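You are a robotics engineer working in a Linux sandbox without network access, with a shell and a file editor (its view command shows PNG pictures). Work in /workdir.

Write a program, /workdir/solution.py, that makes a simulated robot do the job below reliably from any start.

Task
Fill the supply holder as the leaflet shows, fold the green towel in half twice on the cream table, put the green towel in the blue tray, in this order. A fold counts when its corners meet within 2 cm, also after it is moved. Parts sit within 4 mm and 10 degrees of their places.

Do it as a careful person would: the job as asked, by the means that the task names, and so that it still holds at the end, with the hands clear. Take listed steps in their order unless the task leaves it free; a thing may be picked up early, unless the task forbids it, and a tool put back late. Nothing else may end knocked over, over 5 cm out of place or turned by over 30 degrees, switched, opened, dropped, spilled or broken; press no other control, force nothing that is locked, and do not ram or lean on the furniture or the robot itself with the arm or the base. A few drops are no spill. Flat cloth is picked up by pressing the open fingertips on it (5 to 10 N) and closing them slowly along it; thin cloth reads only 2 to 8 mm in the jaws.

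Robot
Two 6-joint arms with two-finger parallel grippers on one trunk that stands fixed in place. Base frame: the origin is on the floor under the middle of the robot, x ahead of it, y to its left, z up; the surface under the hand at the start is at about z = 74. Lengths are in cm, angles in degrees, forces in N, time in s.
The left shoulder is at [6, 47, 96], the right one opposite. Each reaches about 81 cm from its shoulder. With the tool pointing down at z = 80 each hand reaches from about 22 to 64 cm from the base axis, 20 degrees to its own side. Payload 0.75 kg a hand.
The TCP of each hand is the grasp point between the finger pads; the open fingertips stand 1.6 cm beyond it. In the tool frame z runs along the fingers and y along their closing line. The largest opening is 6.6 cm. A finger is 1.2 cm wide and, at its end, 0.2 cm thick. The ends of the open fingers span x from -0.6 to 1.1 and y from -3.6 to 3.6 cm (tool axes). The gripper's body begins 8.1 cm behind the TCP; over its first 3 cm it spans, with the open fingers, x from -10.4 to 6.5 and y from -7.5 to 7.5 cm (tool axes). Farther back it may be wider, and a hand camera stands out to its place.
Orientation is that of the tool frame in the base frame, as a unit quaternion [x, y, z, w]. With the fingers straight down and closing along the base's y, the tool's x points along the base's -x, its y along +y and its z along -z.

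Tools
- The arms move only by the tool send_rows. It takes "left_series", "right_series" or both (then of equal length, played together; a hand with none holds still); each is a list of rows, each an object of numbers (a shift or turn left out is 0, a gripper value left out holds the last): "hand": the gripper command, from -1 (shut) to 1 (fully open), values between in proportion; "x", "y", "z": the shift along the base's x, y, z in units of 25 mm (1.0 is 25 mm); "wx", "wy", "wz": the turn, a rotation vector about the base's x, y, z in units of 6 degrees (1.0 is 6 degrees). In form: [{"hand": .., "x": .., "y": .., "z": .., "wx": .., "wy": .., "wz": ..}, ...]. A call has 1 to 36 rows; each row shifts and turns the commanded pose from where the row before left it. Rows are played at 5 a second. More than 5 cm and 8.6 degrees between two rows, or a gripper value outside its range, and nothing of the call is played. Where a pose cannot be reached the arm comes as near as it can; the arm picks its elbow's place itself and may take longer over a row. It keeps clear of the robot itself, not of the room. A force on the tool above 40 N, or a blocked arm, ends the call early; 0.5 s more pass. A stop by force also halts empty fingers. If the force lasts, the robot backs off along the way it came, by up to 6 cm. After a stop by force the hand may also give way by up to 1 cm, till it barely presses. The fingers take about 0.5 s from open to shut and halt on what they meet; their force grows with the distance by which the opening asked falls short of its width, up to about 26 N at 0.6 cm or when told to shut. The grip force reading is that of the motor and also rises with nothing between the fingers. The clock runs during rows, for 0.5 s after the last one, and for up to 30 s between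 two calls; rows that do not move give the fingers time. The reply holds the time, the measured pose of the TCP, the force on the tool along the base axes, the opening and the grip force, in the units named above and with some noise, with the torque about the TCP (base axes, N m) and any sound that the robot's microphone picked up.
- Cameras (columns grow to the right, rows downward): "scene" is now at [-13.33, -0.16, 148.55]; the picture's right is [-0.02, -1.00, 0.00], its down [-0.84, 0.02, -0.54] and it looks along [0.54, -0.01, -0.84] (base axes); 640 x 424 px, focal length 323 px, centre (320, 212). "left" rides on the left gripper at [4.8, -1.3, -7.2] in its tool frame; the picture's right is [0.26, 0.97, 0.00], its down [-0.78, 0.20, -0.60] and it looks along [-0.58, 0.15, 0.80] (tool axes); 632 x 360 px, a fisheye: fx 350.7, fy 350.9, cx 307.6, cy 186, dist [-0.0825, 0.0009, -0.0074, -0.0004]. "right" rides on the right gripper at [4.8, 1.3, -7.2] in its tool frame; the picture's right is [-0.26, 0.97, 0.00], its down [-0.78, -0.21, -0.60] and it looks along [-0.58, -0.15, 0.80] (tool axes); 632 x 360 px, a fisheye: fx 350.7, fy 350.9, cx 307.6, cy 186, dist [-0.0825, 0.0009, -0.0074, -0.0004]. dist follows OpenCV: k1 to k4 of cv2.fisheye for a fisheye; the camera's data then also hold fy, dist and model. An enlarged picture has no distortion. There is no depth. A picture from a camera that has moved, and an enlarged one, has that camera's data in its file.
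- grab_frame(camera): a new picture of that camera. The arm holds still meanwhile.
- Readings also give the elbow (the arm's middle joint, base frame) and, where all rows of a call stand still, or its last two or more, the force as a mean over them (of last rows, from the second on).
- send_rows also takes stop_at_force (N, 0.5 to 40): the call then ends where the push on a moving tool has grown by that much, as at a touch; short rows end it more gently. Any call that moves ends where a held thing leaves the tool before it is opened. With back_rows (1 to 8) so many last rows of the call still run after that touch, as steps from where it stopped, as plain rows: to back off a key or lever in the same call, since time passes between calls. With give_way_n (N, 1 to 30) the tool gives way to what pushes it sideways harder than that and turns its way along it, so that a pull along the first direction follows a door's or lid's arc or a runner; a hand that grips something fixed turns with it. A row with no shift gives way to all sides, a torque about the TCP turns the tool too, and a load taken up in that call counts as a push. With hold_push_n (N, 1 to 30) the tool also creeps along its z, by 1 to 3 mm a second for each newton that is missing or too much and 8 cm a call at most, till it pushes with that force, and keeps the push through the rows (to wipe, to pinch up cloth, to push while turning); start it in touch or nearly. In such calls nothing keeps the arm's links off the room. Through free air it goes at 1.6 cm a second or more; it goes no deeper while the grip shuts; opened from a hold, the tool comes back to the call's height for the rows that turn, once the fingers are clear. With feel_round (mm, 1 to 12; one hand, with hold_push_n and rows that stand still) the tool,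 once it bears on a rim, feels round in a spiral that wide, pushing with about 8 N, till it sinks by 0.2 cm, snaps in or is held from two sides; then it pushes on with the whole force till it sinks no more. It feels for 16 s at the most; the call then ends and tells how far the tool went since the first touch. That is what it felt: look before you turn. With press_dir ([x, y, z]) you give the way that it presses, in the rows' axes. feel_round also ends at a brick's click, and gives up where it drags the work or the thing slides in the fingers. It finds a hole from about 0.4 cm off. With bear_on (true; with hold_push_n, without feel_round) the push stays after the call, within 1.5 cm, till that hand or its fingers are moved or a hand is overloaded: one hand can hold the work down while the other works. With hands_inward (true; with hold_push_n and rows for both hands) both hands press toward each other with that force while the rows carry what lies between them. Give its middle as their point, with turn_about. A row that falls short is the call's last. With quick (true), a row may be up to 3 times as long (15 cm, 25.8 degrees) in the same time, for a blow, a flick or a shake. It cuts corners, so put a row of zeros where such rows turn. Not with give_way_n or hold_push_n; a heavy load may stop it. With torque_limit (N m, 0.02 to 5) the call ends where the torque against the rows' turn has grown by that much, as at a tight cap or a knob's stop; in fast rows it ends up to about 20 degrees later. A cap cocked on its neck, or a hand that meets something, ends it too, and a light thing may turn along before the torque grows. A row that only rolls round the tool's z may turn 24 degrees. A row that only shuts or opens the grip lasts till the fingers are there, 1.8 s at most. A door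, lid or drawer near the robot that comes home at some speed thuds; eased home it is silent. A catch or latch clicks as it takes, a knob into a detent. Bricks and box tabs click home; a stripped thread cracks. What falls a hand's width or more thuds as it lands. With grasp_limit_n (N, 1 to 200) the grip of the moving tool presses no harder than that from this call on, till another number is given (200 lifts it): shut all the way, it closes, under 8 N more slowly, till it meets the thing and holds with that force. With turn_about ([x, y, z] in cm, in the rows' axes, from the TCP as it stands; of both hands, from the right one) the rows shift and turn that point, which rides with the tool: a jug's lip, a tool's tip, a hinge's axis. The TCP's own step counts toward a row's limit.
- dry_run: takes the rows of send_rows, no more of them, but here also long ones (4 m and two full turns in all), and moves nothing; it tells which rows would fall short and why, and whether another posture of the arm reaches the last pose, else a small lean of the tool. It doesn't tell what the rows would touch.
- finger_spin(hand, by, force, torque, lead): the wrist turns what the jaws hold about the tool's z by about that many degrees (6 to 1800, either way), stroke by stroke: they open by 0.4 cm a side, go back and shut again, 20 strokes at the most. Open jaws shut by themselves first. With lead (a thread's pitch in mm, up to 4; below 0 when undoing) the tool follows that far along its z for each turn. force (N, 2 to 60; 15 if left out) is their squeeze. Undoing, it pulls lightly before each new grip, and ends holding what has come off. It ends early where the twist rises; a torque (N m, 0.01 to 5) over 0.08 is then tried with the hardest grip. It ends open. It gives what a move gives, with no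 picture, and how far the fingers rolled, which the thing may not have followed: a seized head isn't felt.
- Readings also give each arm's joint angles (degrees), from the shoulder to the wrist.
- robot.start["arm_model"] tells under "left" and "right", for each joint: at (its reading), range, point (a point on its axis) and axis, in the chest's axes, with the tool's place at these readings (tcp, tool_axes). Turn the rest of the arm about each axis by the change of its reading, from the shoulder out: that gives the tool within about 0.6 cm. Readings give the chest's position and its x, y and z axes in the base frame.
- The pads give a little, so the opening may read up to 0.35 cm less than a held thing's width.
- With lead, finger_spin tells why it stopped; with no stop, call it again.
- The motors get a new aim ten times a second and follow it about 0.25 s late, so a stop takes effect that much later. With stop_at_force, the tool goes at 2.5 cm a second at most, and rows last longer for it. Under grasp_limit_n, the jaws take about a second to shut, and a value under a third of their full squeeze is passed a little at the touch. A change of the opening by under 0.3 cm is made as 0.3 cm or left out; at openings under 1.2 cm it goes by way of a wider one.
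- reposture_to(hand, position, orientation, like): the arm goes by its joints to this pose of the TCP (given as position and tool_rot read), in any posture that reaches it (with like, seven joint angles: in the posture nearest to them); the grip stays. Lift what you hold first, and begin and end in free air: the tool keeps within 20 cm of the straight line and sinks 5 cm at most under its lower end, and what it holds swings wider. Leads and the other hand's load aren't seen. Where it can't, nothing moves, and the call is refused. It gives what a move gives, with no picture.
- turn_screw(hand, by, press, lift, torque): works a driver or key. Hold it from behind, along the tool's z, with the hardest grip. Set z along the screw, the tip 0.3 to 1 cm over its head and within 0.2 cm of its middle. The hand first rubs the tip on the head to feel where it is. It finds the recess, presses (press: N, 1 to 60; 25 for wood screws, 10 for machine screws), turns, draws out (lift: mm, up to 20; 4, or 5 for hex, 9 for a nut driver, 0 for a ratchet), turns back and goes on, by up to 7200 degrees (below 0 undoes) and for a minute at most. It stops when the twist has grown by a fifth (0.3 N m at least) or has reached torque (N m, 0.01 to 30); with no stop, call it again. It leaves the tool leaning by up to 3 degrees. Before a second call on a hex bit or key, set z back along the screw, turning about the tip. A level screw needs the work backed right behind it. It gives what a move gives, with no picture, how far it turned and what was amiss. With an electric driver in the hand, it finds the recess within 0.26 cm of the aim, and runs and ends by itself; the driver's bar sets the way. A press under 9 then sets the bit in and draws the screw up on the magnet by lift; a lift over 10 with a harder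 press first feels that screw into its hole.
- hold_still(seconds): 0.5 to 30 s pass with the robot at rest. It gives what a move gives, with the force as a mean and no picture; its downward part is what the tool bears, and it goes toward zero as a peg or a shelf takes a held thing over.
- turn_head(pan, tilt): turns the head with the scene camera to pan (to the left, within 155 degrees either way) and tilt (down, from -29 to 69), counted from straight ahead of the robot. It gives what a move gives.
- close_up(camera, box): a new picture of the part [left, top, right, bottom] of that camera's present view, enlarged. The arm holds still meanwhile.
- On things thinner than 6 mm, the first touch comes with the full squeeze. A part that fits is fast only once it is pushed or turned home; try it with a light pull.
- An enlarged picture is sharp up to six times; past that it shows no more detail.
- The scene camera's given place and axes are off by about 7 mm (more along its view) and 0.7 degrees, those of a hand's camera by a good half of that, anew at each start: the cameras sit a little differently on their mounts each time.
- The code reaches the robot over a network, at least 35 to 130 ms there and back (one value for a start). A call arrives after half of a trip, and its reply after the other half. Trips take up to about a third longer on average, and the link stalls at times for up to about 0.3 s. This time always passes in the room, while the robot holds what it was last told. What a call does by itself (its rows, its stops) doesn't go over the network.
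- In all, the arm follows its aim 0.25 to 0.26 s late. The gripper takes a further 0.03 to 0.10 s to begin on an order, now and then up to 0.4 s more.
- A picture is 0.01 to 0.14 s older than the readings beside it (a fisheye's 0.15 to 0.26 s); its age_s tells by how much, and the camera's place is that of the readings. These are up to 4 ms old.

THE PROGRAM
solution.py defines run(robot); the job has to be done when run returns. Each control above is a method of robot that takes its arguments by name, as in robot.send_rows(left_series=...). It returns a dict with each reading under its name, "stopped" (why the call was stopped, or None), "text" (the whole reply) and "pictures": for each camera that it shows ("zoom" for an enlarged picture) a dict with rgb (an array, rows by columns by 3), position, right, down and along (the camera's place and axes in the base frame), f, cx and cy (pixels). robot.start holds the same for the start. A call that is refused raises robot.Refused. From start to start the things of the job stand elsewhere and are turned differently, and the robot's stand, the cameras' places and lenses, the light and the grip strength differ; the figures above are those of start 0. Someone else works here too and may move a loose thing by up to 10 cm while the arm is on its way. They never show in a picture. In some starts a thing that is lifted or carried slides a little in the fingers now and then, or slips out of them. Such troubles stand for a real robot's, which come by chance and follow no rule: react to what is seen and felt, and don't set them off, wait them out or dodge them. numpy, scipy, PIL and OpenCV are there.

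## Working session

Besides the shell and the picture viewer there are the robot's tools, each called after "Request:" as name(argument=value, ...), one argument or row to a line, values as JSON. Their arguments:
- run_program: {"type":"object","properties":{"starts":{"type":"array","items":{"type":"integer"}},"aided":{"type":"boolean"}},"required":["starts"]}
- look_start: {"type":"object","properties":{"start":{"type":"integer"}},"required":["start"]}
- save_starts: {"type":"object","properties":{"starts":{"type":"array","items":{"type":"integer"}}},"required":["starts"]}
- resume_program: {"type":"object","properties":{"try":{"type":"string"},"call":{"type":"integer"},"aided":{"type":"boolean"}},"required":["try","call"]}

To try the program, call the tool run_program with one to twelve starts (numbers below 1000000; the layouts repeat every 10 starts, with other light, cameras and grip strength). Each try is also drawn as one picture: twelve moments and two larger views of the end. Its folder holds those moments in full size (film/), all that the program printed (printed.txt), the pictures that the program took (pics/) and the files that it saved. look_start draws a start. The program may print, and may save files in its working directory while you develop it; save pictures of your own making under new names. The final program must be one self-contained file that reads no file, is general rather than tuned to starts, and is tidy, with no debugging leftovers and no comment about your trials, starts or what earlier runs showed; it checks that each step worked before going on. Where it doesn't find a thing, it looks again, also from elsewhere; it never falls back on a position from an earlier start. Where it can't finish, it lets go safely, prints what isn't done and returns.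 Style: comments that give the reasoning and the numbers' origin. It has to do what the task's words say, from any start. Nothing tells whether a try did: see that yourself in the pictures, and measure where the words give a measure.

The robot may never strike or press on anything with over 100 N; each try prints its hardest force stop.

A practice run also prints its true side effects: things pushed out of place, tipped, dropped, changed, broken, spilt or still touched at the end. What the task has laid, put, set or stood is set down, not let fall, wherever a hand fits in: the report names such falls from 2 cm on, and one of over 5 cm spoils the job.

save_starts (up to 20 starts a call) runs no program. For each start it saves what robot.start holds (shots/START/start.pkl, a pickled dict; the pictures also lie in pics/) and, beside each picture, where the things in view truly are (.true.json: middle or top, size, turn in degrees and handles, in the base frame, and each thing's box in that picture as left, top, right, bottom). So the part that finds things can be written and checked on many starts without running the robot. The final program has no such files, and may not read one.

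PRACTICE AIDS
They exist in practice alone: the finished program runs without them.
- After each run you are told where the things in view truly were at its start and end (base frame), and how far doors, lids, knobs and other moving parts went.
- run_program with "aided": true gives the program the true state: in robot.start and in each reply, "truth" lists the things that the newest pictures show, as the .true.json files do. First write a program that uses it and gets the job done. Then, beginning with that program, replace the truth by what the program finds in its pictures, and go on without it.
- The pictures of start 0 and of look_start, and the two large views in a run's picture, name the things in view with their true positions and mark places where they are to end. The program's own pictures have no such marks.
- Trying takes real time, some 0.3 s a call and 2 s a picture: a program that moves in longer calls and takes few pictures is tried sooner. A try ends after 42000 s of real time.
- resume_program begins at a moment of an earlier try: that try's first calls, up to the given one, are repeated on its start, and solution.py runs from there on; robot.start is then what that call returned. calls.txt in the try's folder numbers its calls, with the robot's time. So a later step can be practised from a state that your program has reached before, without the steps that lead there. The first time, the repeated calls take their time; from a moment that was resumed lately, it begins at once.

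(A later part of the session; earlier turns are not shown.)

View /workdir/pics/a.png

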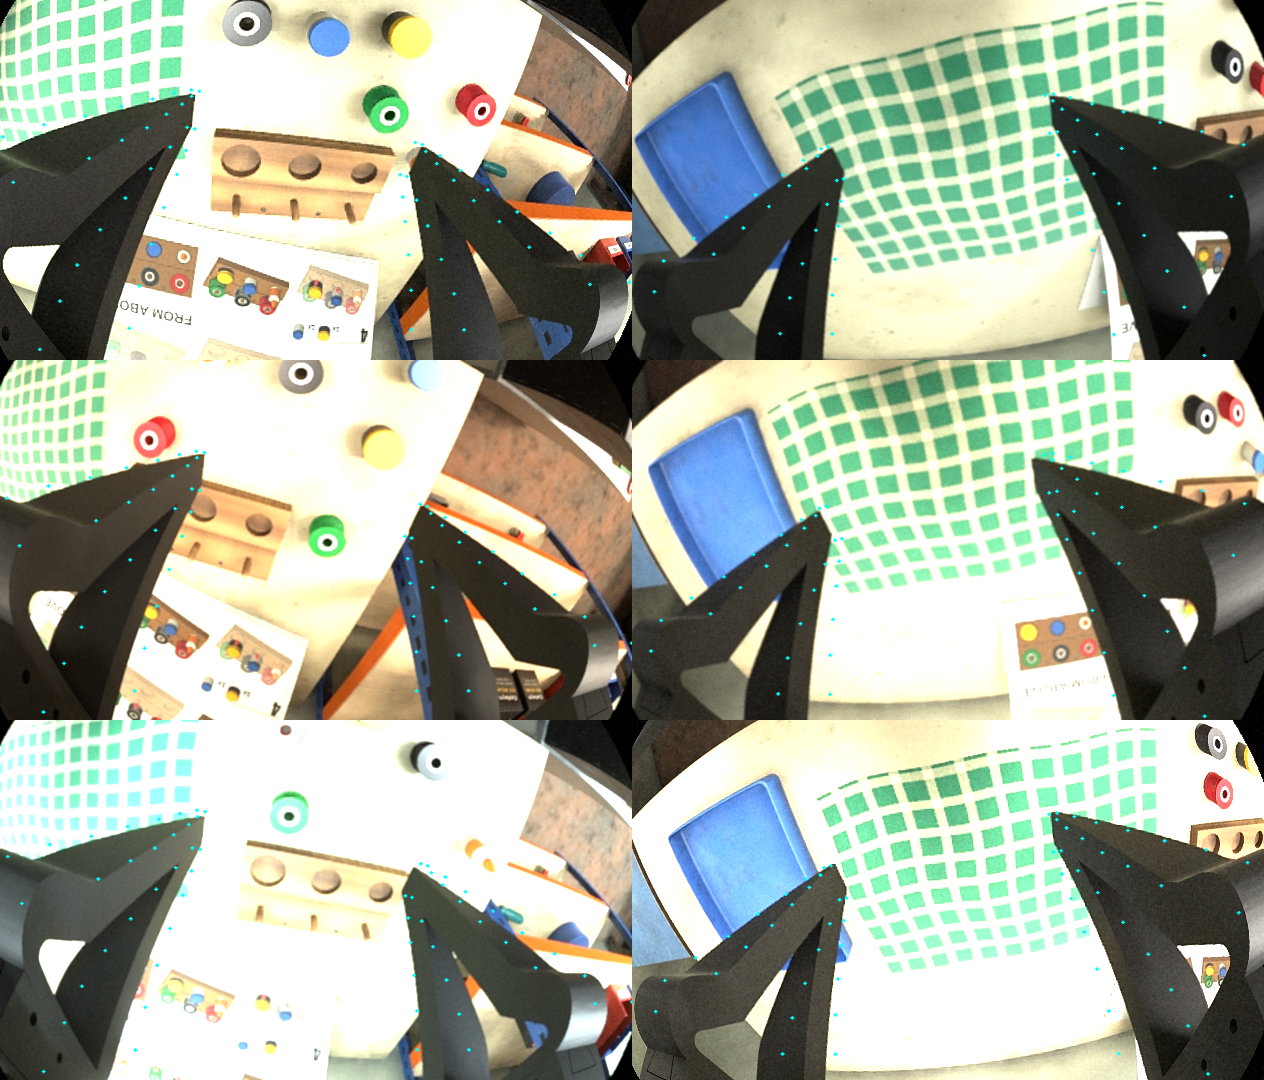

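```bash
cd /workdir && ls && wc -l src/*.py
```

```text
build.sh
dev
mont.py
pics
runs
shots
solution.py
src
start0
  135 src/10_geometry.py
  301 src/15_things.py
  251 src/20_robot.py
   92 src/30_calib.py
  213 src/40_survey.py
  226 src/50_fill.py
  166 src/60_cloth.py
 1384 total
```

```bash
cd /workdir && cat src/10_geometry.py src/15_things.py
```

```text
import copy
import itertools

import cv2
import numpy as np
from scipy.optimize import least_squares, linear_sum_assignment
from scipy.spatial.transform import Rotation

TABLE = 74.0                       # height of the table top (task text)
UP = np.array([0.0, 0.0, 1.0])
DOWN = np.diag([-1.0, 1.0, -1.0])  # fingers straight down, closing along y
TIP = 1.6                          # open fingertips beyond the TCP (task text)


class Trouble(Exception):
    """A step did not work and cannot be mended."""


class Setback(Exception):
    """An attempt did not work; the hand is empty and free to try again."""


# ---------------------------------------------------------------- geometry

def rot(degrees):
    """Rotation matrix of a rotation vector in degrees."""
    return Rotation.from_rotvec(np.asarray(degrees, float), degrees=True).as_matrix()


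def rotvec(matrix):
    return Rotation.from_matrix(matrix).as_rotvec(degrees=True)


def unit(v):
    v = np.asarray(v, float)
    return v / (np.linalg.norm(v, axis=-1, keepdims=True) + 1e-12)


def norm(v):
    return np.linalg.norm(v, axis=-1)


def heading(v):
    return np.degrees(np.arctan2(v[1], v[0]))


def at(xy, z):
    """The point(s) xy at height z."""
    xy = np.asarray(xy, float)[..., :2]
    return np.concatenate([xy, np.full(xy.shape[:-1] + (1,), float(z))], axis=-1)


def sample(image, uv, outside=0):
    """Bilinear look-up of an image at an array of pixel places."""
    flat = np.nan_to_num(np.asarray(uv, np.float32).reshape(-1, 2), nan=-9).clip(-9, 30000)
    rows = np.pad(flat, ((0, -len(flat) % 1024), (0, 0))).reshape(-1, 1024, 2)  # remap limits its width
    out = cv2.remap(image, rows, None, cv2.INTER_LINEAR, borderValue=(outside,) * 3)
    return out.reshape((-1,) + image.shape[2:])[:len(flat)].reshape(np.shape(uv)[:-1] + image.shape[2:])


def blur(image, sigma):
    return cv2.GaussianBlur(image.astype(np.float32), (0, 0), sigma)


def disc(radius):
    size = 2 * int(round(radius)) + 1
    return cv2.getStructuringElement(cv2.MORPH_ELLIPSE, (size, size))


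class View:
    """A picture with its camera (pinhole or fisheye)."""

    def __init__(self, picture):
        self.rgb = np.ascontiguousarray(picture["rgb"], np.uint8)
        self.pos = np.array(picture["position"], float)
        u, _, vt = np.linalg.svd(np.column_stack([picture[k] for k in ("right", "down", "along")]))
        self.axes = u @ vt
        self.focal = np.array([picture["f"], picture.get("fy", picture["f"])], float)
        self.centre = np.array([picture["cx"], picture["cy"]], float)
        self.size = np.array(self.rgb.shape[1::-1])
        self.dist = np.array(picture["dist"], float) if picture.get("model") == "fisheye" else None
        self.maps = {}  # colour maps, made when first needed

    def _bend(self, angle):
        return angle * (1 + sum(k * angle ** (2 * i + 2) for i, k in enumerate(self.dist)))

    def project(self, points):
        c = (np.asarray(points, float) - self.pos) @ self.axes
        if self.dist is None:
            return self.centre + self.focal * c[..., :2] / np.maximum(c[..., 2:], 1e-3)
        r = norm(c[..., :2])[..., None] + 1e-9
        angle = np.minimum(np.arctan2(r, c[..., 2:]), 1.3)  # the lens model folds back beyond this
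        return self.centre + self.focal * c[..., :2] * self._bend(angle) / r

    def rays(self, uv):
        m = (np.asarray(uv, float) - self.centre) / self.focal
        if self.dist is None:
            return unit(at(m, 1)) @ self.axes.T
        r = norm(m)[..., None] + 1e-9
        angles = np.linspace(0, 1.3, 400)
        angle = np.interp(r, self._bend(angles), angles)
        return np.concatenate([m / r * np.sin(angle), np.cos(angle)], axis=-1) @ self.axes.T

    def on_plane(self, uv, z):
        """Where the pixels' rays meet the level plane at height z."""
        d = self.rays(uv)
        return self.pos + d * (z - self.pos[2]) / np.minimum(d[..., 2:], -1e-3)

    def inside(self, uv, margin=0):
        return np.all((uv >= margin) & (uv <= self.size - 1 - margin), axis=-1)

    def moved(self, change, pivot):
        """This view with its camera turned about pivot (change[:3], degrees) and shifted (change[3:])."""
        view, turn = copy.copy(self), rot(change[:3])
        view.axes = turn @ self.axes
        view.pos = pivot + turn @ (self.pos - pivot) + change[3:]
        return view


class Plan:
    """A square grid over a level rectangle, for looking at the table straight from above."""

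    def __init__(self, low, high, cell, z):
        self.low, self.cell, self.z = np.array(low, float)[:2], cell, z
        self.shape = tuple(np.ceil((np.array(high)[:2] - self.low) / cell).astype(int))[::-1]
        self.points = self.place(np.dstack(np.meshgrid(np.arange(self.shape[1]), np.arange(self.shape[0]))))

    def place(self, ij):
        return at(self.low + np.asarray(ij) * self.cell, self.z)

    def index(self, points):
        return (np.asarray(points)[..., :2] - self.low) / self.cell

    def draw(self, view, image):
        return sample(image, view.project(self.points))

# ---------------------------------------------------------------- shapes of the things

class Solid:
    """A rigid thing with a pose; subclasses give its shape in its own axes."""

    def __init__(self, pos, axes=np.eye(3)):
        self.pos, self.axes = np.array(pos, float), axes

    def local(self, points):
        return (points - self.pos) @ self.axes

    def world(self, points):
        return self.pos + np.asarray(points, float) @ self.axes.T

    def posed(self, pos, axes):
        thing = copy.copy(self)
        thing.pos, thing.axes = np.array(pos, float), axes
        return thing

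    def moved(self, change, pivot):
        turn = rot(change[:3])
        return self.posed(pivot + turn @ (self.pos - pivot) + change[3:], turn @ self.axes)

    def levelled(self):
        """The thing flat on the table, with the same heading."""
        return self.posed(at(self.pos, TABLE), rot([0, 0, heading(self.axes[:, 0])]))

    def distance(self, points):
        """Signed distance of points from the surface (a lower bound off the corners)."""
        return self.gap(self.local(points))


def box_gap(points, low, high):
    return np.maximum(np.subtract(low, points), points - high).max(-1)


def line(a, b, step=0.3):
    """Points along an edge, ends left out, each with the edge's direction."""
    a, b = np.array(a, float), np.array(b, float)
    count = max(int(norm(b - a) / step), 1)
    points = a + (np.arange(count)[:, None] + 0.5) / count * (b - a)
    return np.hstack([points, np.tile(unit(b - a), (count, 1))])


def ring(centre, radius, step=0.25):
    a = np.linspace(0, 2 * np.pi, max(int(2 * np.pi * radius / step), 8), endpoint=False)
    out, along = np.c_[np.cos(a), np.sin(a), 0 * a], np.c_[-np.sin(a), np.cos(a), 0 * a]
    return np.hstack([np.array(centre) + radius * out, along])


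def flanks(foot, lower, upper, eye):
    """The two outlines, seen from eye, of an upright cone between the rings lower and upper (height, radius)."""
    (z0, r0), (z1, r1) = lower, upper
    towards = eye - at(foot, 0)
    slope = (r1 - r0) / (z1 - z0)
    cosine = (r0 + slope * (towards[2] - z0)) / max(norm(towards[:2]), 1e-6)
    if abs(cosine) >= 1:
        return []
    ways = [rot([0, 0, s * np.degrees(np.arccos(cosine))]) @ unit(at(towards, 0)) for s in (-1, 1)]
    return [line(at(foot, z0) + r0 * way, at(foot, z1) + r1 * way, 0.2) for way in ways]


class Part(Solid):
    """A round part, its origin in the middle of its foot. Its profile runs from the foot's rim up and then
    in over the top, as (height, radius, colour of the band that ends there)."""

    def __init__(self, name, colour, profile):
        super().__init__(np.zeros(3))
        self.name, self.colour, self.profile = name, colour, profile
        self.height, self.radius = max(p[0] for p in profile), max(p[1] for p in profile)
        self.top_radius = max(p[1] for p in profile if p[0] == self.height)
        self.bands = [(a[:2], b[:2], b[2]) for a, b in zip(profile, profile[1:])]

    def gap(self, points):
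        side = [p for a, b, _ in self.bands if b[0] > a[0] for p in (a, b)]
        z = points[..., 2]
        radius = np.interp(z, [p[0] for p in side], [p[1] for p in side])
        return np.maximum(norm(points[..., :2]) - radius, np.maximum(-z, z - self.height))

    def edges(self, eye):
        found = [ring([0, 0, z], r) for z, r, _ in self.profile if r > 0]
        return np.vstack(found + [e for a, b, _ in self.bands if b[0] > a[0] for e in flanks([0, 0], a, b, eye)])

    def patches(self):
        """Sample points of the surface with their normals, areas and colours."""
        out = []
        for (z0, r0), (z1, r1), colour in self.bands:
            length = np.hypot(z1 - z0, r1 - r0)
            rings = int(np.ceil(length / 0.9)) if colour else 0
            for t in (np.arange(rings) + 0.5) / max(rings, 1):
                z, r = z0 + t * (z1 - z0), r0 + t * (r1 - r0)
                for way in ring([0, 0, 0], 1, 0.6)[:, :3]:
                    normal = (way * (z1 - z0) - UP * (r1 - r0)) / length
                    out.append((way * r + UP * z, normal, r * length / rings, colour))
        return [np.array(column) for column in zip(*out)]


def spool(colour):
    return Part(f"{colour} spool", colour, [(0, 2.2, None), (3.0, 2.2, colour), (3.0, 1.11, colour),
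                                            (3.0, 0.69, "white"), (3.0, 0, None)])


# The supplies in the order of the leaflet's steps; sizes as measured in close pictures.
PARTS = [spool("red"), spool("black"), spool("green"),
         Part("glue bottle", "orange", [(0, 1.45, None), (1.5, 1.5, None), (3.94, 1.5, "orange"), (4.58, 1.5, None),
                                        (5.37, 0.8, "white"), (6.06, 0.8, "orange"), (7.8, 0.19, "orange"),
                                        (7.8, 0, None)]),
         Part("grease pot", "yellow", [(0, 2.07, None), (2.36, 2.14, "black"), (3.3, 2.15, "yellow"), (3.3, 0, "yellow")]),
         Part("fuse jar", "blue", [(0, 1.71, None), (3.22, 1.78, None), (4.2, 1.8, "blue"), (4.2, 0, "blue")])]


class Holder(Solid):
    """The supply holder, its origin at the middle of its front foot edge and x towards its back: a plate
    with a raised rail of three pockets in front and three pegs behind (measured in close pictures)."""

    WIDTH, DEPTH, FLOOR = 20.93, 12.0, 0.8
    RAIL_DEPTH, RAIL_TOP = 5.8, 1.95
    POCKETS = [(2.92, 7.25, 1.62), (2.92, 0, 1.88), (2.92, -7.25, 2.23)]   # x, y, radius; left to right
    PEGS = [(9.25, 7.25, 0.5), (9.25, 0, 0.5), (9.25, -7.25, 0.5)]
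    PEG_TOP, PEG_TAPER = 4.21, 0.6

    def gap(self, points):
        half, z = self.WIDTH / 2, points[..., 2]
        plate = box_gap(points, [0, -half, 0], [self.DEPTH, half, self.FLOOR])
        rail = box_gap(points, [0, -half, 0], [self.RAIL_DEPTH, half, self.RAIL_TOP])
        for x, y, r in self.POCKETS:
            rail = np.maximum(rail, r - norm(points[..., :2] - [x, y]))
        pegs = [np.maximum(norm(points[..., :2] - [x, y]) - r, z - self.PEG_TOP) for x, y, r in self.PEGS]
        return np.min([plate, rail] + pegs, axis=0)

    def edges(self, eye):
        half, back, rail, floor, top = self.WIDTH / 2, self.DEPTH, self.RAIL_DEPTH, self.FLOOR, self.RAIL_TOP
        found = [line([x, -half, z], [x, half, z]) for x, z in ((0, 0), (0, top), (rail, top), (back, floor))]
        for y in (-half, half):
            found += [line([x0, y, z], [x1, y, z]) for x0, x1, z in ((0, rail, top), (rail, back, floor), (0, back, 0))]
        for x, y, r in self.POCKETS:
            found += [ring([x, y, top], r), ring([x, y, floor], r)]
        for x, y, r in self.PEGS:
            found += flanks([x, y], (floor, r), (self.PEG_TOP - self.PEG_TAPER, r), eye) + [ring([x, y, floor], r)]
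        return np.vstack(found)


class Tray(Solid):
    """The blue tray, its origin in the middle of its foot and x along its length."""

    HALF, HEIGHT, WALL, FLOOR = np.array([13.0, 10.0]), 3.5, 0.3, 0.4

    def gap(self, points):
        hollow = box_gap(points, at(self.WALL - self.HALF, self.FLOOR), at(self.HALF - self.WALL, 99))
        return np.maximum(box_gap(points, at(-self.HALF, 0), at(self.HALF, self.HEIGHT)), -hollow)

    def edges(self, eye):
        corners = self.HALF * [[1, 1], [1, -1], [-1, -1], [-1, 1], [1, 1]]
        return np.vstack([line(at(a, z), at(b, z), 0.5) for a, b in zip(corners, corners[1:]) for z in (0, self.HEIGHT)])


# ---------------------------------------------------------------- seeing

# Hue (degrees), saturation and brightness (table = 1) of each colour, once the picture is balanced on the table.
COLOURS = {"red": ((-25, 10), (0.42, 2), (0.2, 9)), "orange": ((15, 34), (0.6, 2), (0.3, 9)),
           "yellow": ((38, 58), (0.56, 2), (0.4, 9)), "green": ((100, 170), (0.3, 2), (0.12, 9)),
           "blue": ((198, 238), (0.33, 2), (0.15, 9)), "wood": ((17, 38), (0.4, 0.7), (0.25, 1.0)),
           "black": ((-99, 999), (-1, 0.5), (-1, 0.42)), "white": ((-99, 999), (-1, 0.19), (0.6, 9)),
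           "cream": ((28, 62), (0.15, 0.37), (0.55, 1.5))}
CREAM, PAPER = np.array([1.0, 0.93, 0.75]), np.array([1.1, 1.05, 0.96])   # table and leaflet in the same light


def table_colour(view):
    """Exposure and colour cast differ between pictures; the bare table is the commonest pale yellowish tone."""
    uv = np.dstack(np.meshgrid(np.arange(0, view.size[0], 4), np.arange(0, view.size[1], 4)))
    rgb = view.rgb[::4, ::4].astype(np.float32)
    hue, saturation, value = cv2.cvtColor(rgb, cv2.COLOR_RGB2HSV).transpose(2, 0, 1)
    pale = (hue > 25) & (hue < 70) & (saturation > 0.14) & (saturation < 0.42) & (value > 50)
    pale &= view.rays(uv)[..., 2] < -0.6   # flatter rays meet the leaflet or the wall
    if pale.sum() < 60:
        return 160 * CREAM
    return np.median(rgb[pale & (value >= np.percentile(value[pale], 30))], axis=0)


def colour_map(view, name):
    """For each pixel, from 0 to 1, how well it has that colour."""
    if name not in view.maps:
        if "hsv" not in view.maps:
            balanced = blur(view.rgb, 0.7) * (CREAM / view.maps.get("table", table_colour(view)))
            view.maps["hsv"] = cv2.cvtColor(balanced.astype(np.float32), cv2.COLOR_RGB2HSV)
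            view.maps["hsv"][..., 0] = (view.maps["hsv"][..., 0] + 60) % 360 - 60
        low, high = np.array(COLOURS[name], np.float32).T
        hsv = view.maps["hsv"]
        view.maps[name] = np.clip(0.5 + np.minimum(hsv - low, high - hsv) / np.float32([6, 0.1, 0.15]), 0, 1).prod(2)
    return view.maps[name]


def part_scores(view, part, feet, mask=None):
    """How well the picture shows the part, turned as it is now, with its foot at each of the places feet.

    1 is a full match of its colours with none of its main colour round about; mask marks hidden pixels.
    """
    points, normals, areas, colours = part.patches()
    points, normals = feet[:, None] + points @ part.axes.T, normals @ part.axes.T
    weights = areas * np.clip((unit(view.pos - points) * normals).sum(2) - 0.15, 0, None)
    uv = view.project(points)
    whole = weights.sum(1)
    weights = weights * view.inside(uv) * (1 if mask is None else 1 - sample(mask, uv))
    match = np.zeros(weights.shape)
    for colour in set(colours):
        match[:, colours == colour] = sample(colour_map(view, colour), uv[:, colours == colour])
    score = np.ones(len(feet))
    for colour in set(colours):  # each colour has to be there, however small its area; a hidden one tells nothing
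        own = colours == colour
        score *= ((weights * match)[:, own].sum(1) + 0.007 * whole) / (weights[:, own].sum(1) + 0.01 * whole)
    halo = ring([0, 0, part.height], part.top_radius + 0.6, 0.8)[:, :3] @ part.axes.T
    outward, halo = unit(halo - halo.mean(0)), feet[:, None] + halo
    uv = view.project(halo)
    beyond = ((unit(view.pos - halo) * outward).sum(2) < 0) * view.inside(uv) * (1 if mask is None else 1 - sample(mask, uv))
    spill = (sample(colour_map(view, part.colour), uv) * beyond).sum(1) / (beyond.sum(1) + 0.5)
    return score ** (1 / len(set(colours))) * (1 - spill) * (weights.sum(1) > 0.5 * whole)


def best_foot(view, part, feet, mask=None):
    """The best of these places for the part, refined between them, and its score."""
    scores = part_scores(view, part, feet, mask)
    fine = feet[np.argsort(scores)[-6:], None] + at(list(itertools.product(np.arange(-0.3, 0.31, 0.15), repeat=2)), 0)
    scores = part_scores(view, part, fine.reshape(-1, 3), mask)
    return fine.reshape(-1, 3)[scores.argmax()], scores.max()


def edge_offsets(image, uv, normals, reach):
    """How far along its normal the nearest clear step of colour lies from each pixel; NaN where there is none."""
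    steps = np.arange(-reach - 1, reach + 1.01, 0.5)
    across = uv[:, None] + steps[:, None] * normals[:, None]
    along = normals[:, None, ::-1] * [1, -1]
    profile = np.mean([sample(image, across + k * along) for k in (-1.5, 0, 1.5)], axis=0)
    slope, steps = norm(profile[:, 2:] - profile[:, :-2]), steps[1:-1]
    best, rows = np.argmax((slope * np.exp(-0.5 * (steps / reach) ** 2))[:, 1:-1], 1) + 1, np.arange(len(uv))
    a, b, c = (slope[rows, best + k] for k in (-1, 0, 1))
    offsets = steps[best] + 0.25 * np.clip((a - c) / (a - 2 * b + c - 1e-9), -1, 1)
    return np.where((b > 3.5) & (b >= a) & (b >= c), offsets, np.nan)


def seen_edges(view, thing, others=(), mask=None):
    """The thing's edge points that nothing hides in this picture: places, pixels, and the edges' normals there."""
    edges = thing.edges(thing.local(view.pos))
    points, tangents = thing.world(edges[:, :3]), edges[:, 3:] @ thing.axes.T
    uv = view.project(points)
    sight = points[:, None] + unit(view.pos - points)[:, None] * np.geomspace(0.12, 11, 22)[:, None]
    clear = view.inside(uv, 5) & (thing.distance(sight).min(1) > -0.02)
    for other in others:
        clear &= other.distance(sight).min(1) > 0.15
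    if mask is not None:
        clear &= sample(mask, uv) == 0
    along = unit(view.project(points + 0.01 * tangents) - uv)
    return points[clear], uv[clear], along[clear, ::-1] * [1, -1]


def align(view, thing, spread, reaches, pivot=None, start=None, others=(), mask=None):
    """Turn (about pivot) and shift a thing till its edges lie on the picture's.

    spread is how far each of the six may be expected to be off, reaches are the search widths in pixels.
    Returns the change and the share of the visible edge points that found an edge within 1.2 pixels.
    """
    pivot = thing.pos if pivot is None else pivot
    change, share = np.zeros(6) if start is None else np.array(start, float), 0.0
    image, prior = blur(view.rgb, 0.7), np.diag(1 / np.maximum(spread, 1e-3) ** 2)
    for reach in reaches:
        points, uv, normals = seen_edges(view, thing.moved(change, pivot), others, mask)
        if len(points) < 20:
            return change, 0.0
        offsets = edge_offsets(image, uv, normals, reach)
        found = np.isfinite(offsets)
        arms = points - pivot - change[3:]
        moves = [np.cross(np.radians(e), arms) for e in np.eye(3)] + list(np.eye(3))
        slopes = np.column_stack([((view.project(points + 0.01 * m) - uv) * normals).sum(1) * 100 for m in moves])[found]
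        step, offsets = np.zeros(6), offsets[found]
        for _ in range(6):  # Cauchy weights; neighbouring points err alike, so each counts for a tenth
            weights = 0.1 / ((0.2 * reach) ** 2 + (offsets - slopes @ step) ** 2)
            step = np.linalg.solve((slopes.T * weights) @ slopes + prior, (slopes.T * weights) @ offsets - prior @ change)
        change = change + step
        share = np.sum(np.abs(offsets - slopes @ step) < 1.2) / len(points)
    return change, share


def rough_shift(view, thing, span, others=(), mask=None):
    """The level shift, up to span cm, that lays most of the thing's edges on steps in the picture."""
    points, _, normals = seen_edges(view, thing, others, mask)
    shifts = at(list(itertools.product(np.arange(-span, span + 0.01, 0.2), repeat=2)), 0)
    uv, image = view.project(points + shifts[:, None]), blur(view.rgb, 1.5)
    steps = np.minimum(norm(sample(image, uv + 2 * normals) - sample(image, uv - 2 * normals)), 25)
    steps = np.where(view.inside(uv, 4) & (True if mask is None else sample(mask, uv) == 0), steps, 8)
    return np.r_[0, 0, 0, shifts[steps.sum(1).argmax()]]


def blobs(mask, close=0, least=1):
    """Outer contours of a mask's patches, the largest first."""
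    mask = cv2.morphologyEx(mask.astype(np.uint8), cv2.MORPH_CLOSE, disc(close))
    contours = cv2.findContours(mask, cv2.RETR_EXTERNAL, cv2.CHAIN_APPROX_NONE)[0]
    return sorted((c[:, 0] for c in contours if cv2.contourArea(c) >= least), key=lambda c: -cv2.contourArea(c))


def filled(contour, shape):
    return cv2.fillPoly(np.zeros(shape[:2], np.uint8), [np.round(contour).astype(np.int32)], 1)
```

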